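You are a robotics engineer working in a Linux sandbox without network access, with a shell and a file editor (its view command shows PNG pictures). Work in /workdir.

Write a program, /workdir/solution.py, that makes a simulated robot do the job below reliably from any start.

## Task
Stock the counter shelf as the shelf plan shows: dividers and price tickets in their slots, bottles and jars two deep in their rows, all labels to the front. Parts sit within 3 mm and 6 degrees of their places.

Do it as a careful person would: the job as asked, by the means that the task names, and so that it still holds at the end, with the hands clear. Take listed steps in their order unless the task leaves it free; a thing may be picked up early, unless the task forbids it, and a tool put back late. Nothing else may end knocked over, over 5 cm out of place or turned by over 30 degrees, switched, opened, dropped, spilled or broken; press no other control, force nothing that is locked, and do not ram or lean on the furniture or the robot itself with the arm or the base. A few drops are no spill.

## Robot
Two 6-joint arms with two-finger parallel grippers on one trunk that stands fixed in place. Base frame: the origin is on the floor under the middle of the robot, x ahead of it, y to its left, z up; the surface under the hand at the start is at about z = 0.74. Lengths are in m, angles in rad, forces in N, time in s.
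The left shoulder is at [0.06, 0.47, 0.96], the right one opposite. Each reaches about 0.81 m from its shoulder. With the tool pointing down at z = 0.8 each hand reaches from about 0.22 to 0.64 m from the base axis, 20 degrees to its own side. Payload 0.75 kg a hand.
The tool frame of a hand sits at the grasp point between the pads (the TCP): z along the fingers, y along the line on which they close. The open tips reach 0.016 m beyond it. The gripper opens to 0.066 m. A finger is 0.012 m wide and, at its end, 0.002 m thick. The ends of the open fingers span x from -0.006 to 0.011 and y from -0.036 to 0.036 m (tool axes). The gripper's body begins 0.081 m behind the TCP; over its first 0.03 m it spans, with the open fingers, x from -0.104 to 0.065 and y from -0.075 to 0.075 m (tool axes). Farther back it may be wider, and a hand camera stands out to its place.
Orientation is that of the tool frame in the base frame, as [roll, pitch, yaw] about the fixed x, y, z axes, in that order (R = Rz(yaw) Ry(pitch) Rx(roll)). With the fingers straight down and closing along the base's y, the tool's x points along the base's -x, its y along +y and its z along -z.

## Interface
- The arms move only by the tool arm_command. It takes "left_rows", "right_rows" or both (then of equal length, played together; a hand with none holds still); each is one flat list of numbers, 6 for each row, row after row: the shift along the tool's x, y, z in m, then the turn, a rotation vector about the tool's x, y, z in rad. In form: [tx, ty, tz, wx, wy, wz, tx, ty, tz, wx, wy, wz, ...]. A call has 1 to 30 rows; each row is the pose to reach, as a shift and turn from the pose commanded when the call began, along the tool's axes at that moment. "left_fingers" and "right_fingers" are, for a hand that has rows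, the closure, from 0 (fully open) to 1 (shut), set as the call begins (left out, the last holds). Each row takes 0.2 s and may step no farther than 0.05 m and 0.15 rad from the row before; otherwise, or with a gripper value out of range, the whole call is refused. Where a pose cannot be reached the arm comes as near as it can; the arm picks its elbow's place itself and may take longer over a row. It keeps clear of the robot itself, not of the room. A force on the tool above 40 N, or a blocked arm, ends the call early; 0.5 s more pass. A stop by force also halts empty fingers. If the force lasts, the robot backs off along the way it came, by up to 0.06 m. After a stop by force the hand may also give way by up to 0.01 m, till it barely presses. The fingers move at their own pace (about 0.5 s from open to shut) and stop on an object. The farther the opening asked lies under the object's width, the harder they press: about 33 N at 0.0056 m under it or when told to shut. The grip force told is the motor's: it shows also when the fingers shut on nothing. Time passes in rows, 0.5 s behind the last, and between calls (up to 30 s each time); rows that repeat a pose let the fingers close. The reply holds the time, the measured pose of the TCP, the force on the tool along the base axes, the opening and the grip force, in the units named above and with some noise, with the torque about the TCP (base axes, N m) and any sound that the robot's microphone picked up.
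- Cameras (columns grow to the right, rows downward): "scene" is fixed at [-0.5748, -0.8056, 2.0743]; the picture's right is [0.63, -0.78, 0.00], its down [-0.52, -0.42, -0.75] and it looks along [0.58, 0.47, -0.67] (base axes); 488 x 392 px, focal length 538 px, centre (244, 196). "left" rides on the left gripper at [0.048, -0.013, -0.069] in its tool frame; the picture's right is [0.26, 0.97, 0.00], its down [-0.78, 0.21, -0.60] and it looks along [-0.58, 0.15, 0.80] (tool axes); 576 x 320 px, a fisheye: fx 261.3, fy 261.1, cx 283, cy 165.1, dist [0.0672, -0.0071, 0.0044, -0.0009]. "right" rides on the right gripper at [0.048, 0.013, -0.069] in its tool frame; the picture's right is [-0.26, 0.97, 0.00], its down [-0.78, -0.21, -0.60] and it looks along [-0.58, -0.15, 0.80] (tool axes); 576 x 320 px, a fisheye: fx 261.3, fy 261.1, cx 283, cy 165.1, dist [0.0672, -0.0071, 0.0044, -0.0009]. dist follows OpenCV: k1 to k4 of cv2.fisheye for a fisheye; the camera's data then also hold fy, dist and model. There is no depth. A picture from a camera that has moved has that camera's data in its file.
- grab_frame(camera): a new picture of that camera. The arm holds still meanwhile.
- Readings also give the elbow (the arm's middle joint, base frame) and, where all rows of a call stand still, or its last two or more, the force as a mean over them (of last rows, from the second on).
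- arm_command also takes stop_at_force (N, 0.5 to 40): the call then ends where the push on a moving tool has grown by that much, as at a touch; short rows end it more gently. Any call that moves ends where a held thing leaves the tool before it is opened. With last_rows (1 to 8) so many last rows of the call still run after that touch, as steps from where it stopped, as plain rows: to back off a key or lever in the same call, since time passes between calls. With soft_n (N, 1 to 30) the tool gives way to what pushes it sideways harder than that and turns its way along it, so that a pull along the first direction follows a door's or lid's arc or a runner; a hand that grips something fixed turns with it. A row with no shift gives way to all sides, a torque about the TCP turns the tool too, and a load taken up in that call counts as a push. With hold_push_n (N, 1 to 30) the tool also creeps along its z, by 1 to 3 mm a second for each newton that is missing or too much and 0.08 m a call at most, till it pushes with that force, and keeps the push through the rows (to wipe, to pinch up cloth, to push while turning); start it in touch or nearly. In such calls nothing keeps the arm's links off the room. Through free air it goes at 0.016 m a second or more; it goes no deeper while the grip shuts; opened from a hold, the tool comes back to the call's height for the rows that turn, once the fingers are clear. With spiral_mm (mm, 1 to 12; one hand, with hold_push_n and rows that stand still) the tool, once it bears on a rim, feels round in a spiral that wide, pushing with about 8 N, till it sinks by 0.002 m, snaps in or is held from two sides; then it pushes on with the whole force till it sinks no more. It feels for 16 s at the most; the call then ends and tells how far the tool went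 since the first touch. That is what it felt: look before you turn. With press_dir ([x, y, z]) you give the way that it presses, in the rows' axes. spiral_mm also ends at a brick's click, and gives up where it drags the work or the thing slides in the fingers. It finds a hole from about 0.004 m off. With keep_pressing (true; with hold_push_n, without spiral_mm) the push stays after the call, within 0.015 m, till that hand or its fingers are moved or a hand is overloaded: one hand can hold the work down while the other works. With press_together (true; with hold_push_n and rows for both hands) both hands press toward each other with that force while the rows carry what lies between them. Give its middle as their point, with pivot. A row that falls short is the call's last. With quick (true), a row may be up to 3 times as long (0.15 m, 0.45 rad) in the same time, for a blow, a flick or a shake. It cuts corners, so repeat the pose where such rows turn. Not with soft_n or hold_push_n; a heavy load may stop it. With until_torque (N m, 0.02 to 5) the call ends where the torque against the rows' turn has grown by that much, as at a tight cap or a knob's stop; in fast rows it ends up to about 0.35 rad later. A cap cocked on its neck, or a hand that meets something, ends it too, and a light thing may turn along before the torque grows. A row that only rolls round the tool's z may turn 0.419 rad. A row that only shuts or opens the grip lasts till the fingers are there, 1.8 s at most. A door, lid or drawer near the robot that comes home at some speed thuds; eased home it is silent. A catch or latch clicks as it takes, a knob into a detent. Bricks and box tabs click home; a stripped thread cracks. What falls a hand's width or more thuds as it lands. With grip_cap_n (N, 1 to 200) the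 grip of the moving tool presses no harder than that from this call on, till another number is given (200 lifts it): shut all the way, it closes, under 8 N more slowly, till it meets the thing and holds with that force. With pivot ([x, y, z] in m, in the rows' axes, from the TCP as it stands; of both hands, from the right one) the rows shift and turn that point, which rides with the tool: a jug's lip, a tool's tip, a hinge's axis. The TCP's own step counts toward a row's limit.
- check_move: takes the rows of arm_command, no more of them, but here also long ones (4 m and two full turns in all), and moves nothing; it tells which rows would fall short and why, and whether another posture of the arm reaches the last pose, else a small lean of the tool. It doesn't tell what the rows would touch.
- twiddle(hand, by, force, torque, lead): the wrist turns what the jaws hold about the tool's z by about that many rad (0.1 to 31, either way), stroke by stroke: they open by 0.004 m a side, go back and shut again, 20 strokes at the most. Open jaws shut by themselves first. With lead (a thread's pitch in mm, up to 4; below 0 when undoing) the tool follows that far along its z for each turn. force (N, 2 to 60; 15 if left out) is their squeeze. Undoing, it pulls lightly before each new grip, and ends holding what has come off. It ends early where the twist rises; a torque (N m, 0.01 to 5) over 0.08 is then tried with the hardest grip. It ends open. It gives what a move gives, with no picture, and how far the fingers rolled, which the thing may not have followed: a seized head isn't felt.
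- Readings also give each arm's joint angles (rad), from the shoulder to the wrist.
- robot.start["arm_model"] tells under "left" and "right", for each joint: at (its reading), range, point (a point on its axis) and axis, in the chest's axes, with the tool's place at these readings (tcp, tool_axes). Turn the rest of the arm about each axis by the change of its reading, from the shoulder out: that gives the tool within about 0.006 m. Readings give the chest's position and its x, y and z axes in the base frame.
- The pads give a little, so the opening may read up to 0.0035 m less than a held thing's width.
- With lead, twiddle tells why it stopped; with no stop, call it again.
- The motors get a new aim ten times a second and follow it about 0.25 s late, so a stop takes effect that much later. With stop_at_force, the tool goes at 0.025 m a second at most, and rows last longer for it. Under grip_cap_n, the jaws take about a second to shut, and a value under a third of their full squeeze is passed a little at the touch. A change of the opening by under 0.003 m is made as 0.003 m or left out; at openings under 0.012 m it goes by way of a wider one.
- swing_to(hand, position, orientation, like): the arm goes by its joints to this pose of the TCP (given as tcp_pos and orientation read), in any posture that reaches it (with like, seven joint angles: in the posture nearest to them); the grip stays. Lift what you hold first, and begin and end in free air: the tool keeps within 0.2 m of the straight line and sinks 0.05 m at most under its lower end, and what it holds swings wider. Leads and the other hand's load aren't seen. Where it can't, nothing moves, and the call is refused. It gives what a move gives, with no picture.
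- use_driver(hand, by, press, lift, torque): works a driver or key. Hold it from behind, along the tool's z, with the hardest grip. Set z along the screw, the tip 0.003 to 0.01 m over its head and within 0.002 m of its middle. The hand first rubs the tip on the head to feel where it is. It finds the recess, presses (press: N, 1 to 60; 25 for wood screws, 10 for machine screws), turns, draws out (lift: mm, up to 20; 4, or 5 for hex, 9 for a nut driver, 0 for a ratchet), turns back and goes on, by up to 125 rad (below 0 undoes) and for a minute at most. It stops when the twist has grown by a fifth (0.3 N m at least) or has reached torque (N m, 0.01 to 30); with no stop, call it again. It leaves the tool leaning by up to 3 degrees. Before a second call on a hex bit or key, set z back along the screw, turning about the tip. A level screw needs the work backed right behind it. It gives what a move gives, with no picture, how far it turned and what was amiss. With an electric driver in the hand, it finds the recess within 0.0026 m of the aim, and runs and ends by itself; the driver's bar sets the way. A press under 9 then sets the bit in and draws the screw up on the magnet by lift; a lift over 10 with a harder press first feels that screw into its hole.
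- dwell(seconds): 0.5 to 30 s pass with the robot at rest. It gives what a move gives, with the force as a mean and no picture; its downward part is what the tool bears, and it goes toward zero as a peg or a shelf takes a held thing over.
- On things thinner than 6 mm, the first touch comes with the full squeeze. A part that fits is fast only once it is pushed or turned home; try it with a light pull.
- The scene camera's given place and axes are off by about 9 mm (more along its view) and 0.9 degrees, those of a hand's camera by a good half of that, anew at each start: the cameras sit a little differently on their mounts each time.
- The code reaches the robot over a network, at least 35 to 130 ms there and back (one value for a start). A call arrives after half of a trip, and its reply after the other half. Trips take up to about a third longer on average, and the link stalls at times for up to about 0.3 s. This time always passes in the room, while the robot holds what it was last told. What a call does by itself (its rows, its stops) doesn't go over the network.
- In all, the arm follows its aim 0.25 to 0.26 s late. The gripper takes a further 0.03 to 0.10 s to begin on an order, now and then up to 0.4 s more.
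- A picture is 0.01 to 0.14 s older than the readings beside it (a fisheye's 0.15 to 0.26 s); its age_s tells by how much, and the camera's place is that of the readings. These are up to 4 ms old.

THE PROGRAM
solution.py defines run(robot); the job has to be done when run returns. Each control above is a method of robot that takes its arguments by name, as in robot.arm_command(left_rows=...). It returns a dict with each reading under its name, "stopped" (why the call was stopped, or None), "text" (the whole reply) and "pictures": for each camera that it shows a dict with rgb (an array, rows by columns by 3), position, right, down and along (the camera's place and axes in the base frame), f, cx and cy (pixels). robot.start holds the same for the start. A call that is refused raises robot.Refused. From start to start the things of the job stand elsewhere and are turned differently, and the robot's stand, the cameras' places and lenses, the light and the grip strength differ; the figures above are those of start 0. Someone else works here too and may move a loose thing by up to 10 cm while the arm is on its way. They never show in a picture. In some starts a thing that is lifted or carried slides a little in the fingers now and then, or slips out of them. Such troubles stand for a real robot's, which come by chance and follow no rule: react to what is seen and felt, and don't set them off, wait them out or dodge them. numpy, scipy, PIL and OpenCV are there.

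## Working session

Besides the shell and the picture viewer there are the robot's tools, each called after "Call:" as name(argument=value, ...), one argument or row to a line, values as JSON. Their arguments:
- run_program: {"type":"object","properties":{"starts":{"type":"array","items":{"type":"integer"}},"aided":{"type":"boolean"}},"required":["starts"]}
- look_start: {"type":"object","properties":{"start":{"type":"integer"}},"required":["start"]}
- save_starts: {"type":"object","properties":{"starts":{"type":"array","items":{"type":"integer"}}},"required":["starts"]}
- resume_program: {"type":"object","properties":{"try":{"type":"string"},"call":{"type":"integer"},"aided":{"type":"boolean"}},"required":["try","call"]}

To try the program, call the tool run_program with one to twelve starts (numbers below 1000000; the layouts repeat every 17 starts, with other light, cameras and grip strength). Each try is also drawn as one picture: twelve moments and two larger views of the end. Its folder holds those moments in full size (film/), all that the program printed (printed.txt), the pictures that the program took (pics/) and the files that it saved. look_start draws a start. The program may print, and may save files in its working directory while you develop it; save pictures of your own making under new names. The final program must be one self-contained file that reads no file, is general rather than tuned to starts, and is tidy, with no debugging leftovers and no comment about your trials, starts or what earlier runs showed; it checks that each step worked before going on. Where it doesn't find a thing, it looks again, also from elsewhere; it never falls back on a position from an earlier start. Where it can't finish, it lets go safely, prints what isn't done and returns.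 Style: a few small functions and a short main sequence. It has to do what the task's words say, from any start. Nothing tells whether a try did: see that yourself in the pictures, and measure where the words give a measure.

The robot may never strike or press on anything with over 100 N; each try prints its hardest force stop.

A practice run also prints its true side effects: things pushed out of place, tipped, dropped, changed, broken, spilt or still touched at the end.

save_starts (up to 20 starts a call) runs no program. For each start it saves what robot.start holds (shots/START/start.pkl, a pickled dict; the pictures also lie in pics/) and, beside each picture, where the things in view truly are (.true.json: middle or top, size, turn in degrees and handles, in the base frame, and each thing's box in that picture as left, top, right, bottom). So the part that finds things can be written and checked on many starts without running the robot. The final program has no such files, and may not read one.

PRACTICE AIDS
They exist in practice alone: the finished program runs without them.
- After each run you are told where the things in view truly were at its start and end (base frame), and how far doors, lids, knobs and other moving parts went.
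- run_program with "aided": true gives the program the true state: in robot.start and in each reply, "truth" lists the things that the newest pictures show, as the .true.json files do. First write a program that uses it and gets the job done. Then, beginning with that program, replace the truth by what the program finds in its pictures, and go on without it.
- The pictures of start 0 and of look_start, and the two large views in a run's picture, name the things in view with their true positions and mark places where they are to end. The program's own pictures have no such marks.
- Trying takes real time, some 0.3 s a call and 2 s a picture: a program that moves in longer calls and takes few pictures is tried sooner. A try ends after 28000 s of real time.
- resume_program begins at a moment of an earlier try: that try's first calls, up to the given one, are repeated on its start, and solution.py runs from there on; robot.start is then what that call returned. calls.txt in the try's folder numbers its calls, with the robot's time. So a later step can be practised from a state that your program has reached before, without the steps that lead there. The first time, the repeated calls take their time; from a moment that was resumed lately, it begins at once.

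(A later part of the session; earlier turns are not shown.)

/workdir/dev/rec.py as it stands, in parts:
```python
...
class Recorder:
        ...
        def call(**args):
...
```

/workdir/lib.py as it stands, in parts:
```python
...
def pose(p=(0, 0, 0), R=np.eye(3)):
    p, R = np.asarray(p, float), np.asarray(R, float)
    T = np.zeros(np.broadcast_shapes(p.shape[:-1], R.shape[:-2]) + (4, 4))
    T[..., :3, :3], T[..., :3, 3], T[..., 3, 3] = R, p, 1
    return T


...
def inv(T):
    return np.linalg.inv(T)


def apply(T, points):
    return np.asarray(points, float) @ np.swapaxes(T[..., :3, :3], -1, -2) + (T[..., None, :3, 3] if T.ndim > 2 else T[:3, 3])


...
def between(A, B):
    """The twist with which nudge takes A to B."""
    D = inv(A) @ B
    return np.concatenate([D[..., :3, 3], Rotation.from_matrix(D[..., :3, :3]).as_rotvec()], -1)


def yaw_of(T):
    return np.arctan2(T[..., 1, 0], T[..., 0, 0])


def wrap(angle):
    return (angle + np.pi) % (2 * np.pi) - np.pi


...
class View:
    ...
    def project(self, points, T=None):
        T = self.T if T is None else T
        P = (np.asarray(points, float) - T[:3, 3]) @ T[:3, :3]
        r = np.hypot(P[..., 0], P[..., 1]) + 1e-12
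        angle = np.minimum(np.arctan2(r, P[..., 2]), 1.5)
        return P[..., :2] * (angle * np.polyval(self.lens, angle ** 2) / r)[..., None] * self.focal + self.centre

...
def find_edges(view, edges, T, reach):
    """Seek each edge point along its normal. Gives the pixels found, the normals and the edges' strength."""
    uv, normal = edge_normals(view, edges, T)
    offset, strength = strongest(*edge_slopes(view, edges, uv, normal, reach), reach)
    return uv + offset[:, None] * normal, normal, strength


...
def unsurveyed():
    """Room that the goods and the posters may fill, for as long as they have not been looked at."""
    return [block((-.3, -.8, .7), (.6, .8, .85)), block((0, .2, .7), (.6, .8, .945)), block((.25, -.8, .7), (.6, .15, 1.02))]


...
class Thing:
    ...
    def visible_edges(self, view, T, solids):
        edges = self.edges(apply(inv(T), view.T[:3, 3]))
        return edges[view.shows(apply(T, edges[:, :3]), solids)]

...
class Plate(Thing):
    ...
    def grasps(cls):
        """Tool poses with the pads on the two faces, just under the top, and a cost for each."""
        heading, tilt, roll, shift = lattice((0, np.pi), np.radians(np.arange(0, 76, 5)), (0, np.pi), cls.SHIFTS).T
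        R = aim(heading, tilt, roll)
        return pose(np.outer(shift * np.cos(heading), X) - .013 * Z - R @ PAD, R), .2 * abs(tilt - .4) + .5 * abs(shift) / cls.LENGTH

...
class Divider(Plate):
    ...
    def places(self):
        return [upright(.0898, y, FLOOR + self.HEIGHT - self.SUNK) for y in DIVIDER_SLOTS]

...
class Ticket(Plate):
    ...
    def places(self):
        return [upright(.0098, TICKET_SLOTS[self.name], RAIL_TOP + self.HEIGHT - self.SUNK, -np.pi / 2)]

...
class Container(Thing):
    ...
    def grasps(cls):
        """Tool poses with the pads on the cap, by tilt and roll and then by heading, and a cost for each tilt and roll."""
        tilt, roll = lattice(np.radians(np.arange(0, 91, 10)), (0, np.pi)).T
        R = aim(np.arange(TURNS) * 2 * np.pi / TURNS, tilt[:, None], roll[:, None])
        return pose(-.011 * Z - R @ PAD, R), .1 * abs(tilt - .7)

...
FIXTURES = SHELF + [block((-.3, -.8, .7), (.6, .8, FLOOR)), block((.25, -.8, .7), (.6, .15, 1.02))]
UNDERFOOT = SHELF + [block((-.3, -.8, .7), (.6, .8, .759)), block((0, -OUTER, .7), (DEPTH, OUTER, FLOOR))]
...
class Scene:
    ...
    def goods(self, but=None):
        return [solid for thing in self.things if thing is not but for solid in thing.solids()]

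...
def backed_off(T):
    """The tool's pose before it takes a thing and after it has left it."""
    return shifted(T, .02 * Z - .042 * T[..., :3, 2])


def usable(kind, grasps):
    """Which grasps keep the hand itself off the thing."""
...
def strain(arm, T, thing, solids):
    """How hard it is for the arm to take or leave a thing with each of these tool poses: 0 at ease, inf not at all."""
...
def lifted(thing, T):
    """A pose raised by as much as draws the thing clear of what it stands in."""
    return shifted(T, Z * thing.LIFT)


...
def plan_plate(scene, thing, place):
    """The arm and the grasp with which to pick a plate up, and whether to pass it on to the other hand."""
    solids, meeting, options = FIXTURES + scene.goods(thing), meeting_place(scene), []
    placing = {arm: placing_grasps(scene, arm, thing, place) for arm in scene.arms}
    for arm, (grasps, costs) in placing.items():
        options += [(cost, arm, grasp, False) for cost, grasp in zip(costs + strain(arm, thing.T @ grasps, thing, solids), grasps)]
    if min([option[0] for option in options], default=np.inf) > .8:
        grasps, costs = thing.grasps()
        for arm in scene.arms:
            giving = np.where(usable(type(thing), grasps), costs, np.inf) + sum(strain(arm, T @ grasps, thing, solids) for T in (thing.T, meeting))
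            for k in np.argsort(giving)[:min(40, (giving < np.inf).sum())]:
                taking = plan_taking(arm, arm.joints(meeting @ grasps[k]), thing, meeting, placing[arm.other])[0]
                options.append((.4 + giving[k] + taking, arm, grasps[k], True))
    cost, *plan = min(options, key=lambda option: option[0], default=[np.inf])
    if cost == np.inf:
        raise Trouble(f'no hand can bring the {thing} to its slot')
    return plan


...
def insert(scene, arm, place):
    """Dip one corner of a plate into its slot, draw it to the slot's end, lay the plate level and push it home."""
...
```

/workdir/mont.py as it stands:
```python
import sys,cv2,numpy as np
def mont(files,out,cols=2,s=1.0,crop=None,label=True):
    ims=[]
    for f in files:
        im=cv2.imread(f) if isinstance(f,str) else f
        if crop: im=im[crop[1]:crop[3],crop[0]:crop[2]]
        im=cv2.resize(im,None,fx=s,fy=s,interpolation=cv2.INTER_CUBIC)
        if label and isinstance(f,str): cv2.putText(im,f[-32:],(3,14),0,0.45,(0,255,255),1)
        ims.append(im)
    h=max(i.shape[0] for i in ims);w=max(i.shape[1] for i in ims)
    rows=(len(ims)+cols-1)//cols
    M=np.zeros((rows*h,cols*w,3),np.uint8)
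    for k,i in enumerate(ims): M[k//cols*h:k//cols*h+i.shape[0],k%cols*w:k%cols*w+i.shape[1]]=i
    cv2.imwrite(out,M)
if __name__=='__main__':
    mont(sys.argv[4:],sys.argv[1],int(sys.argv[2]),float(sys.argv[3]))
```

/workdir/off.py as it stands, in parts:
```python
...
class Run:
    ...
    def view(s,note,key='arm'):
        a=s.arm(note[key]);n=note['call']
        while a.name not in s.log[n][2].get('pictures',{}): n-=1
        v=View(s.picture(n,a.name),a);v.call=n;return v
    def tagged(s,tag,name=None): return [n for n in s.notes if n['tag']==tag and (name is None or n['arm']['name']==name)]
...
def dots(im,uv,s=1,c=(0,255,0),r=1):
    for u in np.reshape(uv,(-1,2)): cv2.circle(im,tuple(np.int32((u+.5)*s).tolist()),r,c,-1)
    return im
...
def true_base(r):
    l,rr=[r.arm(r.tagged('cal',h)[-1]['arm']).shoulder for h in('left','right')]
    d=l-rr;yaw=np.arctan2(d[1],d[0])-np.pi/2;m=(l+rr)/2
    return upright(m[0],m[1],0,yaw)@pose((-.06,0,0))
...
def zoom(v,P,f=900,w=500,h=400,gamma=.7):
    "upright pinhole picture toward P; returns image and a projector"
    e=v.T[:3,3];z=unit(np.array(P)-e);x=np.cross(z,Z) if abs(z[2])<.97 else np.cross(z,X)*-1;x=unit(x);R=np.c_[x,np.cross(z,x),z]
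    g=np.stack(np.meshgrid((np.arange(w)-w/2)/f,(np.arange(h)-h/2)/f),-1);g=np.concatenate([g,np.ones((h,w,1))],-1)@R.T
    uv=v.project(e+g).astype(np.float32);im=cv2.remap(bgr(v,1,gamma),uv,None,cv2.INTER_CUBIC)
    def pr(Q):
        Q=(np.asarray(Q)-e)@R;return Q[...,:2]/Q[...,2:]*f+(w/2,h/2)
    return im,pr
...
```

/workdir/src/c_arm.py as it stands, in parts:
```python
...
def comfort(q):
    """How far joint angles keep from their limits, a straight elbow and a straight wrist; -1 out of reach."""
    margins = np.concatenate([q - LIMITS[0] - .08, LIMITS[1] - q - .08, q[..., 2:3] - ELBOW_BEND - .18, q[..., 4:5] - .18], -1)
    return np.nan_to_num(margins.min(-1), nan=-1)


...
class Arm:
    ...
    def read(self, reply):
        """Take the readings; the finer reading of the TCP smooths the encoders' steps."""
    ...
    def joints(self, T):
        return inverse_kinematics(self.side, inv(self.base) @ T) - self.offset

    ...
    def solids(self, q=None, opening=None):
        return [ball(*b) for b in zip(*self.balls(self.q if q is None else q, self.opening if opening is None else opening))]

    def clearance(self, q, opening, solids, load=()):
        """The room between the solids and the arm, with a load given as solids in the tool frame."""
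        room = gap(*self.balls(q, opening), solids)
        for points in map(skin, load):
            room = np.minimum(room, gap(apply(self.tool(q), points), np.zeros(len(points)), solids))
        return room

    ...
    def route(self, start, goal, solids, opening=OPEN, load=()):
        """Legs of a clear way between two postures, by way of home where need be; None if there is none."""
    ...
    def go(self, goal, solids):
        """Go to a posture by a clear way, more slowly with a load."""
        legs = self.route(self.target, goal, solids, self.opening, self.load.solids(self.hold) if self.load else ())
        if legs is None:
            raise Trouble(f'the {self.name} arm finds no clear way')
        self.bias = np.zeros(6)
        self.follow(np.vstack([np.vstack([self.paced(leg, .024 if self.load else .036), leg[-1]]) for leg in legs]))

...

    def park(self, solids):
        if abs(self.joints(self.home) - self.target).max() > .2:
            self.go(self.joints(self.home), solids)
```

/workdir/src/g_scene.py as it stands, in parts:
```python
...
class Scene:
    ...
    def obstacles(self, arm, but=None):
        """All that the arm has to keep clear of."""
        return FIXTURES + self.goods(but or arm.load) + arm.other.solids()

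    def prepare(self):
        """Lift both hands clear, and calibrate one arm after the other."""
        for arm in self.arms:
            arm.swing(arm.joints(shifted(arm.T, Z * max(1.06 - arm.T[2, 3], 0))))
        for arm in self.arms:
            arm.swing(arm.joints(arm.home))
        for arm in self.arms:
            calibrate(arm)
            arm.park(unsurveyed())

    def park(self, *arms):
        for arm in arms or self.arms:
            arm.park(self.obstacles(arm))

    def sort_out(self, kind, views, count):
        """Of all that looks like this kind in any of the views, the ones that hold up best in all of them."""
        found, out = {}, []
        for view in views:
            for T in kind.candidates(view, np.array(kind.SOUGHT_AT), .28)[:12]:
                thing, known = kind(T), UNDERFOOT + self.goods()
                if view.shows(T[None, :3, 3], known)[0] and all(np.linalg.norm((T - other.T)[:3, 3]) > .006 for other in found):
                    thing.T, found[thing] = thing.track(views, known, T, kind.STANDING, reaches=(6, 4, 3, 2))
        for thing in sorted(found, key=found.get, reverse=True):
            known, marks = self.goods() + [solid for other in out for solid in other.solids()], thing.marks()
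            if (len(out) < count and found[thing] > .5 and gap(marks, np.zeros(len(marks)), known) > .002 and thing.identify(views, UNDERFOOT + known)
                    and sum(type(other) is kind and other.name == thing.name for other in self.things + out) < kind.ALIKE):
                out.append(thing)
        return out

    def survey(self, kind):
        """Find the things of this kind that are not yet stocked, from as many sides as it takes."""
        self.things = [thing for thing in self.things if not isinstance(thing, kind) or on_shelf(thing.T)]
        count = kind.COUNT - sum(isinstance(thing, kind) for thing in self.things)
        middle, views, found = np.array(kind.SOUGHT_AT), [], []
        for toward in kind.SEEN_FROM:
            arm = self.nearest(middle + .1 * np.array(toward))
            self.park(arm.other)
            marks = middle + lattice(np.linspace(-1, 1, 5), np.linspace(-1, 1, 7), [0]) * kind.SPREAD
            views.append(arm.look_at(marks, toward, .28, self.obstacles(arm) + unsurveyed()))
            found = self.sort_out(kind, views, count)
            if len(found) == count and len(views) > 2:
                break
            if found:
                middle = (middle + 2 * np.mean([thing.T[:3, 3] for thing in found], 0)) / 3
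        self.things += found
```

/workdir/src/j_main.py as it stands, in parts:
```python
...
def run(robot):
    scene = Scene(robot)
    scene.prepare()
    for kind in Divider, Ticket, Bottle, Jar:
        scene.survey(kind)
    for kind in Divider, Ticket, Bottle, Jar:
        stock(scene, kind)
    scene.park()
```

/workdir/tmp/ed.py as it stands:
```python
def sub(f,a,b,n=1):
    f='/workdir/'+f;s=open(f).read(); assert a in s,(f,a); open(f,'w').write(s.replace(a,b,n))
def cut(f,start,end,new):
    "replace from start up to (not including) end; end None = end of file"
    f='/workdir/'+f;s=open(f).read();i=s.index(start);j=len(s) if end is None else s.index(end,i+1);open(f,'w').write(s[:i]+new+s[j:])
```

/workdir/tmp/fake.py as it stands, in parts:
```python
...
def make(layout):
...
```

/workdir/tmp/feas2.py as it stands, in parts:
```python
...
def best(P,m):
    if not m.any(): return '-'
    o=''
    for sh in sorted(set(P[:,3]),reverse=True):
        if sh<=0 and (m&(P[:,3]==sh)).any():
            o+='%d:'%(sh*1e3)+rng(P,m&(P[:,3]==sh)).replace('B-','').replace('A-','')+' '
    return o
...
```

```bash
cd /workdir/tmp && export OMP_NUM_THREADS=1 OPENBLAS_NUM_THREADS=1; cat > pl2.py <<'E'
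from fake import *
sc,th=make(11);sc.things=th
for d,y in zip([x for x in th if isinstance(x,Divider)],range(4)): d.T=d.places()[y]
for k in th:
    if isinstance(k,Ticket): k.T=k.places()[0]
for d,y in zip([x for x in th if isinstance(x,Bottle)],range(4)): d.T=d.places()[y]
j=min([x for x in th if isinstance(x,Jar) and x.name=='tandoori'],key=lambda t:t.T[0,3]);G,c=j.grasps();print(usable(Jar,G[:,0]))
S=FIXTURES+sc.goods(j)
for nm,T in(('back',j.places()[0]),('front',j.places()[1]),('tray',j.T)):
  T=pose(T[:3,3])
  for arm in sc.arms:
    s=strain(arm,T@G,j,S);print(nm,arm.name,' '.join('%d%s:%d/%.2f'%(k//2*10,'AB'[k%2],(s[k]<9).sum(),s[k].min()) for k in range(len(s)) if s[k].min()<9))
arm=sc.arms[1];T=pose(j.places()[0][:3,3])@G
for k in range(12,20):
    q=arm.joints(np.array([T[k],backed_off(T[k]),lifted(j,T[k])]));cf=comfort(q);h=cf.min(0).argmax();print(k//2*10,'AB'[k%2],h*5,cf[:,h],q[0,h],cf.min(0)[h]>-1 and arm.clearance(q[:2,h],j.OPENING,S))
E
python3 pl2.py
```

```text
[ True  True  True  True  True  True  True  True  True  True  True  True  True  True  True  True  True  True  True  True]
back left 
back right 
front left 40A:1/0.46 40B:2/0.29 50A:4/0.11 50B:5/0.09 60A:5/0.08 60B:5/0.04 70A:6/0.04 70B:6/0.05 80A:5/0.15 90A:4/0.34
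front right 40B:4/0.44 50A:12/0.06 50B:12/0.05 60A:12/0.05 60B:7/0.07 70A:11/0.09 70B:8/0.11 80A:8/0.14 90A:5/0.50
tray left 
tray right 0A:69/0.00 0B:69/0.00 10A:68/0.00 10B:69/0.00 20A:68/0.00 20B:70/0.00 30A:68/0.00 30B:71/0.00 40A:62/0.00 40B:60/0.00 50A:39/0.00 50B:33/0.00 60A:20/0.00 60B:26/0.00 70A:16/0.00 80A:12/0.51
60 A 40 [-0.089   0.0298 -0.0185] [ 0.6982  1.231   0.5006 -0.0002  0.3628  0.0002] [0.0107 0.04  ]
60 B 45 [-0.0713  0.0339  0.0152] [0.6712 1.2133 0.56   0.302  0.3382 2.7985] [-0.0064  0.0351]
70 A 50 [-0.054   0.0703  0.0601] [ 0.6399  1.196   0.6851  1.3595  0.2235 -1.4352] [0.0063 0.0362]
70 B 50 [-0.0531  0.0806  0.0665] [0.6389 1.1951 0.7134 1.4798 0.2204 1.5827] [-0.0251  0.0016]
80 A 45 [-0.0578  0.0954  0.0246] [ 0.6668  1.1998  0.8035  2.7088  0.2816 -2.7446] [0.0045 0.0104]
80 B 45 [-0.0699  0.133   0.0415] [0.6665 1.2119 0.8071 2.7294 0.296  0.3753] [-0.0243 -0.0252]
90 A 45 [-0.1318 -0.0031  0.0255] [ 0.666   1.2738  0.7821  2.8897  0.4985 -2.9193] [-0.0088 -0.0069]
90 B 45 [-0.1542  0.0385  0.0083] [0.666  1.2962 0.7641 2.8917 0.5027 0.22  ] [-0.027  -0.0253]
```

```bash
cd /workdir && export OMP_NUM_THREADS=1 OPENBLAS_NUM_THREADS=1; python3 - <<'E'
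import sys;sys.path.insert(0,'tmp')
from ed import *
f='src/c_arm.py'
sub(f,"LIMITS[1] - q - .08,","LIMITS[1] - q - (.08, .04, .08, .08, .08, .08),")
cut(f,"    def park(self, solids):",None,"")
s=open(f).read().rstrip()+'\n';open(f,'w').write(s)
f='src/g_scene.py'
cut(f,"    def park(self, *arms):","    def sort_out",'''    def park(self, arm, solids=()):
        """Send an arm home; the other goes first if it stands in the way."""
        home = arm.joints(arm.home)
        if abs(home - arm.target).max() > .2:
            if not arm.route(arm.target, home, self.obstacles(arm) + [*solids], arm.opening):
                arm.other.go(arm.other.joints(arm.other.home), self.obstacles(arm.other) + [*solids])
            arm.go(home, self.obstacles(arm) + [*solids])

''')
sub(f,"arm.park(unsurveyed())","self.park(arm, unsurveyed())")
sub(f,"            self.park(arm.other)\n","            self.park(arm.other, unsurveyed())\n")
sub('src/j_main.py',"    scene.park()\n","    for arm in scene.arms:\n        scene.park(arm)\n")
E
python3 build.py dev/rec.py dev/common.py dev/full.py; cd tmp; (python3 fake2.py 1 5 > o1 2>&1 & python3 fake2.py 6 11 > o2 2>&1; wait); cat o1 o2 | cut -c1-220
```

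```text
L 1: llllr llrr llll rrrrrr 18 18 rows 3281 27s
L 5: llll llrl llll rrrrrr 18 18 rows 3263 23s
L 6: lllrlr rlrr llll rrrrrr 18 18 rows 3590 28s
L 11: lllrlr llrlr llll rrrrrr 18 18 rows 3718 24s
```

Call:
run_program(
  starts=[0,3,10],
  aided=true,
)

```text
start 0: the program ran to its end; ended at 609 s after 327 calls; force stops 0; side effects: none; picture: runs/012_start0/film.png
truly, at the start (base frame, m): shelf divider middle [0.411, 0.341, 0.778], turned 13.0 degrees; shelf divider middle [0.42, 0.304, 0.778], turned 13.0 degrees; shelf divider middle [0.429, 0.267, 0.778], turned 13.0 degrees; shelf divider middle [0.437, 0.23, 0.778], turned 13.0 degrees; herb price ticket middle [0.378, 0.078, 0.772], turned -98.0 degrees; cheese price ticket middle [0.366, -0.004, 0.772], turned -98.0 degrees; coriander price ticket middle [0.354, -0.087, 0.772], turned -98.0 degrees; tandoori price ticket middle [0.343, -0.169, 0.772], turned -98.0 degrees; coriander sauce bottle middle [0.619, 0.32, 0.842], turned -69.0 degrees; coriander sauce bottle middle [0.6, 0.247, 0.842], turned -114.0 degrees; coriander sauce bottle middle [0.692, 0.301, 0.842], turned -154.0 degrees; coriander sauce bottle middle [0.673, 0.228, 0.842], turned -84.0 degrees; herb dip jar middle [0.382, -0.296, 0.788], turned -136.0 degrees; tandoori dip jar middle [0.359, -0.377, 0.788], turned -91.0 degrees; cheese dip jar middle [0.464, -0.319, 0.788], turned -66.0 degrees; herb dip jar middle [0.441, -0.4, 0.788], turned -101.0 degrees
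truly, at the end (base frame, m): shelf divider middle [0.52, 0.095, 0.788], turned 0.0 degrees; shelf divider middle [0.42, 0.304, 0.778], turned 13.0 degrees; shelf divider middle [0.429, 0.267, 0.778], turned 13.0 degrees; shelf divider middle [0.437, 0.23, 0.778], turned 13.0 degrees; herb price ticket middle [0.378, 0.078, 0.772], turned -98.0 degrees; cheese price ticket middle [0.366, -0.004, 0.772], turned -98.0 degrees; coriander price ticket middle [0.354, -0.087, 0.772], turned -98.0 degrees; tandoori price ticket middle [0.343, -0.169, 0.772], turned -98.0 degrees; coriander sauce bottle middle [0.619, 0.32, 0.842], turned -69.0 degrees; coriander sauce bottle middle [0.6, 0.247, 0.842], turned -114.0 degrees; coriander sauce bottle middle [0.692, 0.301, 0.842], turned -154.0 degrees; coriander sauce bottle middle [0.673, 0.228, 0.842], turned -84.0 degrees; tandoori dip jar middle [0.359, -0.377, 0.788], turned -91.0 degrees; cheese dip jar middle [0.464, -0.319, 0.788], turned -66.0 degrees; herb dip jar middle [0.441, -0.4, 0.788], turned -101.0 degrees; tandoori dip jar middle [0.546, -0.343, 0.788], turned -151.0 degrees
D- D- D- D- D- D- D- D-
<run_path>.Trouble: the divider is not seen where it should be

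start 3: the program ran to its end; ended at 393 s after 191 calls; force stops 0; side effects: promo divider is still touched; picture: runs/012_start3/film.png
truly, at the start (base frame, m): shelf divider middle [0.418, 0.458, 0.778], turned 0.0 degrees; shelf divider middle [0.417, 0.42, 0.778], turned 0.0 degrees; shelf divider middle [0.417, 0.382, 0.778], turned 0.0 degrees; shelf divider middle [0.417, 0.344, 0.778], turned 0.0 degrees; herb price ticket middle [0.308, 0.169, 0.772], turned -75.0 degrees; cheese price ticket middle [0.329, 0.088, 0.772], turned -75.0 degrees; coriander price ticket middle [0.35, 0.008, 0.772], turned -75.0 degrees; tandoori price ticket middle [0.371, -0.072, 0.772], turned -75.0 degrees; coriander sauce bottle middle [0.565, 0.456, 0.842], turned -63.0 degrees; coriander sauce bottle middle [0.555, 0.381, 0.842], turned -108.0 degrees; coriander sauce bottle middle [0.64, 0.446, 0.842], turned -148.0 degrees; coriander sauce bottle middle [0.63, 0.371, 0.842], turned -78.0 degrees; herb dip jar middle [0.407, -0.211, 0.788], turned -139.0 degrees; tandoori dip jar middle [0.379, -0.29, 0.788], turned -94.0 degrees; cheese dip jar middle [0.487, -0.238, 0.788], turned -69.0 degrees; herb dip jar middle [0.459, -0.318, 0.788], turned -104.0 degrees
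truly, at the end (base frame, m): shelf divider middle [0.417, 0.458, 0.778], turned 0.0 degrees; shelf divider middle [0.417, 0.42, 0.778], turned 0.0 degrees; shelf divider middle [0.519, 0.115, 0.802], turned 0.0 degrees; shelf divider middle [0.52, 0.195, 0.788], turned 0.0 degrees; herb price ticket middle [0.308, 0.169, 0.772], turned -75.0 degrees; cheese price ticket middle [0.329, 0.088, 0.772], turned -75.0 degrees; coriander price ticket middle [0.35, 0.008, 0.772], turned -75.0 degrees; tandoori price ticket middle [0.371, -0.072, 0.772], turned -75.0 degrees; coriander sauce bottle middle [0.565, 0.456, 0.842], turned -63.0 degrees; coriander sauce bottle middle [0.555, 0.381, 0.842], turned -108.0 degrees; coriander sauce bottle middle [0.64, 0.446, 0.842], turned -148.0 degrees; coriander sauce bottle middle [0.63, 0.371, 0.842], turned -78.0 degrees; herb dip jar middle [0.407, -0.211, 0.788], turned -139.0 degrees; tandoori dip jar middle [0.379, -0.29, 0.788], turned -94.0 degrees; cheese dip jar middle [0.487, -0.238, 0.788], turned -69.0 degrees; herb dip jar middle [0.459, -0.318, 0.788], turned -104.0 degrees
D- D- D+ D-
<run_path>.Trouble: the divider is not seen where it should be

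start 10: the program ran to its end; ended at 499 s after 216 calls; force stops 0; side effects: promo divider is still touched; picture: runs/012_start10/film.png
truly, at the start (base frame, m): shelf divider middle [0.477, 0.423, 0.778], turned -16.0 degrees; shelf divider middle [0.466, 0.387, 0.778], turned -16.0 degrees; shelf divider middle [0.455, 0.35, 0.778], turned -16.0 degrees; shelf divider middle [0.445, 0.314, 0.778], turned -16.0 degrees; herb price ticket middle [0.444, 0.184, 0.772], turned -87.0 degrees; cheese price ticket middle [0.449, 0.102, 0.772], turned -87.0 degrees; coriander price ticket middle [0.454, 0.019, 0.772], turned -87.0 degrees; tandoori price ticket middle [0.459, -0.064, 0.772], turned -87.0 degrees; coriander sauce bottle middle [0.748, 0.378, 0.842], turned -58.0 degrees; coriander sauce bottle middle [0.744, 0.302, 0.842], turned -103.0 degrees; coriander sauce bottle middle [0.824, 0.374, 0.842], turned -143.0 degrees; coriander sauce bottle middle [0.82, 0.298, 0.842], turned -73.0 degrees; herb dip jar middle [0.486, -0.253, 0.788], turned -127.0 degrees; tandoori dip jar middle [0.476, -0.337, 0.788], turned -82.0 degrees; cheese dip jar middle [0.57, -0.264, 0.788], turned -57.0 degrees; herb dip jar middle [0.56, -0.347, 0.788], turned -92.0 degrees
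truly, at the end (base frame, m): shelf divider middle [0.331, 0.008, 0.919], turned -91.0 degrees; shelf divider middle [0.62, -0.015, 0.788], turned 180.0 degrees; shelf divider middle [0.62, 0.065, 0.788], turned -180.0 degrees; shelf divider middle [0.62, 0.145, 0.788], turned 180.0 degrees; herb price ticket middle [0.444, 0.184, 0.772], turned -87.0 degrees; cheese price ticket middle [0.449, 0.102, 0.772], turned -87.0 degrees; coriander price ticket middle [0.454, 0.019, 0.772], turned -87.0 degrees; tandoori price ticket middle [0.459, -0.064, 0.772], turned -87.0 degrees; coriander sauce bottle middle [0.748, 0.378, 0.842], turned -58.0 degrees; coriander sauce bottle middle [0.744, 0.302, 0.842], turned -103.0 degrees; coriander sauce bottle middle [0.824, 0.374, 0.842], turned -143.0 degrees; coriander sauce bottle middle [0.82, 0.298, 0.842], turned -73.0 degrees; herb dip jar middle [0.486, -0.253, 0.788], turned -127.0 degrees; tandoori dip jar middle [0.476, -0.337, 0.788], turned -82.0 degrees; cheese dip jar middle [0.57, -0.264, 0.788], turned -57.0 degrees; herb dip jar middle [0.56, -0.347, 0.788], turned -92.0 degrees
STOP 214 stopped in row 4 (left hand): the arm was blocked (hand on the other arm); the commanded p
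D+ D+ D+ D-
<run_path>.Trouble: the left arm stopped in row 4 (left hand): the arm was blocked (hand on the other arm); the commanded pose is now the measured one
```

```bash
cd /workdir && export OMP_NUM_THREADS=1 OPENBLAS_NUM_THREADS=1; cat >> off.py <<'E'
def shelf_at(r):
    p=inv(true_base(r))[:2,3]*1e3;return np.array([np.round((p[0]-30)/50)*50+30,np.round((p[1]-25)/50)*50+25])/1e3
def mm(x): return ' '.join('%.1f'%(v*1e3) for v in np.ravel(x))
def tw(x): return mm(x[:3])+'/'+' '.join('%.1f'%v for v in np.degrees(x[3:]))
KINDS={k.__name__:k for k in(Divider,Ticket,Bottle,Jar)}
def truth_at(r,call,kind,T):
    "true pose (top middle, upright assumed) of the thing nearest to T at this call"
    if not hasattr(r,'shelf'): r.shelf=shelf_at(r)
    L=r.log[call][2].get('truth')
    if not L: return None
    k=KINDS[kind];c=apply(T,(0,0,-k.HEIGHT/2));best=None
    for t in L:
        if kind.lower() in t['name']:
            p=np.array(t['centre'])-(*r.shelf,0)
            if best is None or np.linalg.norm(p-c)<np.linalg.norm(best[0]-c): best=p,t
    return best and (c-best[0],np.degrees(wrap(yaw_of(T)-np.radians(best[1]['yaw']))) if k is not Divider else np.degrees(wrap(2*(yaw_of(T)-np.radians(best[1]['yaw'])))/2),best[1])
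def looks(r): return {n['call']:n for n in r.tagged('look')}
def mk(state): return [KINDS[k](T,n) for k,n,T in state]
def overlay(r,n,size=(450,340),which='after',gamma=.7):
    "zoomed pictures of a refine note, with the fitted edges"
    th=mk(n['things']);t=th.pop(n['index']);t.T=n[which];S=UNDERFOOT+[s for o in th for s in o.solids()];out=[];L=looks(r)
    for c in n['views']:
        v=r.view(L[c]);P=apply(t.T,(0,0,-t.HEIGHT/2));d=np.linalg.norm(P-v.T[:3,3])
        im,pr=zoom(v,P,min(size)*d/(max(t.HEIGHT,getattr(t,'LENGTH',0)*.8)+.04),*size,gamma)
        e=t.visible_edges(v,t.T,S)
        if len(e):
            uv,nr,st=find_edges(v,e,inv(t.T)@v.T,2);ok=(st>2.5)&(abs(((uv-v.project(apply(t.T,e[:,:3])))*nr).sum(1))<1.2)
            dots(im,pr(apply(t.T,e[ok,:3]))-.5,1,(0,255,0),1);dots(im,pr(apply(t.T,e[~ok,:3]))-.5,1,(0,0,255),1)
        cv2.putText(im,'%d %s %s %.2f'%(c,L[c]['arm']['name'][0],n['why'],n['share']),(3,14),0,.5,(0,255,255),1);out.append(im)
    return out
E
cat > tl.py <<'E'
"tl.py run [first last]: timeline"
import sys
from off import *
r=Run(sys.argv[1]);a,b=[int(x) for x in sys.argv[2:4]] or (0,99999)
for n in r.notes:
    c=n['call'];t=n['tag']
    if not a<=c<=b: continue
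    if t=='move': print('==',c,n['kind'],n['name'],mm(n['T'][:3,3]))
    elif t=='moved': print(' =>',c,n['stocked'],tw(n['off']))
    elif t=='refine':
        tr=truth_at(r,c,n['kind'],n['after'])
        print('  ',c,n['why'][:8],'%.2f'%n['share'],'d',tw(between(n['before'],n['after'])),'| err %s %.1f'%(mm(tr[0]),tr[1]) if tr else '')
    elif t=='label': print('  ',c,'label',n['name'],'%.0f %.2f'%(np.degrees(n['angle']),n['score']))
    elif t=='settle': print('  ',c,'settle',n['arm']['name'][0],n['ok'],n['calls'],mm(n['miss']))
    elif t=='sort': print('  ',c,'sort',n['kind'],len(n['views']),[x and x[:3] for x,_ in n['found']])
    elif t=='say': print('  ',c,'*',n['text'])
    elif t=='crash': print(n['text'][-int(os.environ.get('TB',300)):])
E
cat > ov.py <<'E'
"ov.py run call...: overlays of the refine notes at these calls"
import sys
from off import *
r=Run(sys.argv[1]);ims=[]
for n in r.tagged('refine'):
    if str(n['call']) in sys.argv[2:]: ims+=overlay(r,n,which=os.environ.get('W','after'))
if os.path.exists('tmp/a.png'): os.remove('tmp/a.png')
mont(ims,'/workdir/tmp/a.png',4)
E
python3 tl.py 012_start3; python3 -c "
from off import *
r=Run('012_start3');print(r.log[100][2].get('truth'),[l[2]['truth'][0] for l in r.log if l[0]=='grab_frame'][-2])"
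```

```text
   52 sort Divider 1 [None, None]
   54 sort Divider 2 [None, None, None, None]
   56 sort Divider 3 [None, None, None]
   58 sort Divider 4 [None, None, None, None]
   60 sort Ticket 1 ['her', 'che', 'tan', 'cor']
   62 sort Ticket 2 ['che', 'tan', 'her', 'cor']
   64 sort Ticket 3 ['tan', 'che', 'her', 'cor']
   66 sort Bottle 1 ['cor', 'cor', 'cor', 'cor']
   68 sort Bottle 2 ['cor', 'cor', 'cor', 'cor']
   70 sort Bottle 3 ['cor', 'cor', 'cor', 'cor']
   73 sort Jar 1 ['tan', 'her', 'her', 'tan', 'che', 'che']
   75 sort Jar 2 ['her', 'che', 'tan', 'che', 'her', 'tan']
   77 sort Jar 3 ['tan', 'her', 'her', 'che', 'tan', 'che']
== 77 Divider None -13.8 268.6 809.6
   81 take 0.56 d 0.2 0.1 -0.0/-0.1 0.0 0.1 | err -0.7 -0.4 -0.4 -0.2
   84 settle l True 2 0.3 0.8 0.6
   90 inspect 0.70 d 1.8 0.1 0.5/-0.1 0.1 0.1 | err -1.0 0.6 -0.2 -0.1
   92 settle l True 1 0.3 -0.4 0.4
   95 insert 0.64 d -1.1 0.3 -2.1/-0.0 1.1 -0.0 | err -0.8 0.7 -2.4 -0.2
   100 insert 0.67 d -0.6 0.1 -0.9/-0.1 0.6 -0.0 | err -1.0 0.6 -3.4 -0.1
   104 insert 0.54 d -0.7 0.9 -0.1/-0.2 -0.1 -0.1 | err -1.6 0.4 -2.5 -0.2
 => 104 False -1.0 0.4 -2.5/-0.1 0.7 -0.2
== 104 Divider None 88.8 120.4 817.5
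   108 take 0.50 d -1.5 -3.3 -0.1/0.4 0.0 2.3 | err -3.1 -2.7 -2.5 2.2
   110 settle l True 1 1.0 -0.7 0.8
   116 inspect 0.72 d 3.9 0.0 2.6/-0.0 -0.2 0.2 | err -1.3 0.3 -0.5 0.2
   123 settle l True 6 0.2 -0.2 -0.8
   126 insert 0.56 d -0.8 -0.2 3.1/-0.3 1.2 -0.1 | err -1.3 -0.3 2.8 0.1
   129 settle l True 1 -0.3 -0.1 1.1
   132 insert 0.64 d -1.2 0.4 0.4/-0.1 -0.0 0.2 | err -2.8 -0.3 3.8 0.2
   137 insert 0.46 d 3.9 -0.6 3.4/0.0 -1.8 -0.2 | err 2.2 -0.4 7.3 0.9
   141 insert 0.52 d -3.1 -0.3 -0.6/0.4 -2.9 0.1 | err 1.7 -0.6 8.7 1.0
 => 141 False 3.8 -0.3 15.5/-0.5 -5.7 1.0
== 141 Divider None 93.6 119.7 835.5
   145 take 0.50 d 10.3 -2.6 0.2/1.6 -0.0 1.3 | err 12.0 -2.1 9.9 2.4
   147 settle l True 1 -0.3 -0.3 0.4
   153 inspect 0.66 d -13.1 -0.2 -8.4/0.6 -1.4 0.6 | err -1.4 0.1 0.2 -0.5
   157 settle l True 3 0.0 0.4 -0.2
   160 insert 0.59 d -1.3 0.3 -1.3/-0.3 1.0 -0.0 | err -1.4 0.2 -0.9 -0.1
   165 insert 0.63 d -0.0 -0.2 0.7/-0.1 1.2 -0.1 | err -0.7 0.4 -0.5 -0.3
   169 insert 0.58 d 0.2 1.1 0.9/-0.0 0.4 0.1 | err -0.7 0.4 0.4 -0.1
 => 169 True 0.3 0.4 0.4/0.1 1.3 -0.1
== 169 Divider None -12.8 306.6 810.3
   173 take 0.64 d 0.6 -0.1 0.0/0.1 -0.0 -0.0 | err 0.8 -0.3 0.3 -0.4
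   176 settle l True 2 0.9 0.7 -0.0
   182 inspect 0.72 d 0.1 0.1 -0.5/-0.1 0.3 0.1 | err -1.1 0.7 0.0 -0.4
   187 settle l True 4 0.7 -0.4 -0.3
   190 insert 0.36 d -0.0 -0.0 0.0/0.0 0.0 0.0 | err 0.0 0.6 0.2 -0.2
 => 190 False 1.9 0.4 14.1/0.4 4.8 -0.2
 ~~~^^^^^^^^^^^^^^
  File "solution.py", line 1629, in _
    old(scene, thing, views, frame)
    ~~~^^^^^^^^^^^^^^^^^^^^^^^^^^^^
  File "solution.py", line 1336, in refine
    raise Trouble(f'the {thing} is not seen where it should be')
<run_path>.Trouble: the divider is not seen where it should be

[{'name': 'shelf divider', 'centre': [0.418, 0.458, 0.778], 'size': [0.124, 0.004, 0.064], 'yaw': 0.0, 'tilt': 0, 'foot_top_z': [0.746, 0.81]}, {'name': 'shelf divider', 'centre': [0.417, 0.42, 0.778], 'size': [0.124, 0.004, 0.064], 'yaw': 0.0, 'tilt': 0, 'foot_top_z': [0.746, 0.81]}, {'name': 'shelf divider', 'centre': [0.417, 0.382, 0.778], 'size': [0.124, 0.004, 0.064], 'yaw': 0.0, 'tilt': 0, 'foot_top_z': [0.746, 0.81]}, {'name': 'shelf divider', 'centre': [0.52, 0.194, 0.789], 'size': [0.124, 0.004, 0.064], 'yaw': 0.0, 'tilt': 1, 'foot_top_z': [0.756, 0.821]}, {'name': 'herb price ticket', 'centre': [0.308, 0.169, 0.772], 'size': [0.06, 0.005, 0.048], 'yaw': -75.0, 'tilt': 0, 'foot_top_z': [0.748, 0.796]}, {'name': 'cheese price ticket', 'centre': [0.329, 0.088, 0.772], 'size': [0.06, 0.005, 0.048], 'yaw': -75.0, 'tilt': 0, 'foot_top_z': [0.748, 0.796]}, {'name': 'coriander price ticket', 'centre': [0.35, 0.008, 0.772], 'size': [0.06, 0.005, 0.048], 'yaw': -75.0, 'tilt': 0, 'foot_top_z': [0.748, 0.796]}, {'name': 'tandoori price ticket', 'centre': [0.371, -0.072, 0.772], 'size': [0.06, 0.005, 0.048], 'yaw': -75.0, 'tilt': 0, 'foot_top_z': [0.748, 0.796]}, {'name': 'coriander sauce bottle', 'centre': [0.565, 0.456, 0.842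], 'size': [0.047, 0.047, 0.196], 'yaw': -63.0, 'tilt': 0, 'foot_top_z': [0.744, 0.94]}, {'name': 'coriander sauce bottle', 'centre': [0.555, 0.381, 0.842], 'size': [0.047, 0.047, 0.196], 'yaw': -108.0, 'tilt': 0, 'foot_top_z': [0.744, 0.94]}, {'name': 'coriander sauce bottle', 'centre': [0.64, 0.446, 0.842], 'size': [0.047, 0.047, 0.196], 'yaw': -148.0, 'tilt': 0, 'foot_top_z': [0.744, 0.94]}, {'name': 'coriander sauce bottle', 'centre': [0.63, 0.371, 0.842], 'size': [0.047, 0.047, 0.196], 'yaw': -78.0, 'tilt': 0, 'foot_top_z': [0.744, 0.94]}, {'name': 'herb dip jar', 'centre': [0.407, -0.211, 0.788], 'size': [0.054, 0.054, 0.088], 'yaw': -139.0, 'tilt': 0, 'foot_top_z': [0.744, 0.832]}, {'name': 'tandoori dip jar', 'centre': [0.379, -0.29, 0.788], 'size': [0.054, 0.054, 0.088], 'yaw': -94.0, 'tilt': 0, 'foot_top_z': [0.744, 0.832]}, {'name': 'cheese dip jar', 'centre': [0.487, -0.238, 0.788], 'size': [0.054, 0.054, 0.088], 'yaw': -69.0, 'tilt': 0, 'foot_top_z': [0.744, 0.832]}, {'name': 'herb dip jar', 'centre': [0.459, -0.318, 0.788], 'size': [0.054, 0.054, 0.088], 'yaw': -104.0, 'tilt': 0, 'foot_top_z': [0.744, 0.832]}] {'name': 'shelf divider', 'centre': [0.417, 0.458, 0.778], 'size': [0.124, 0.004, 0.064], 'yaw': 0.0, 'tilt': 0, 'foot_top_z': [0.746, 0.81]}
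```

```bash
cd /workdir && export OMP_NUM_THREADS=1 OPENBLAS_NUM_THREADS=1; python3 ov.py 012_start3 81 90 95 100 104 108 126 137 190
```

```text
(no output)
```

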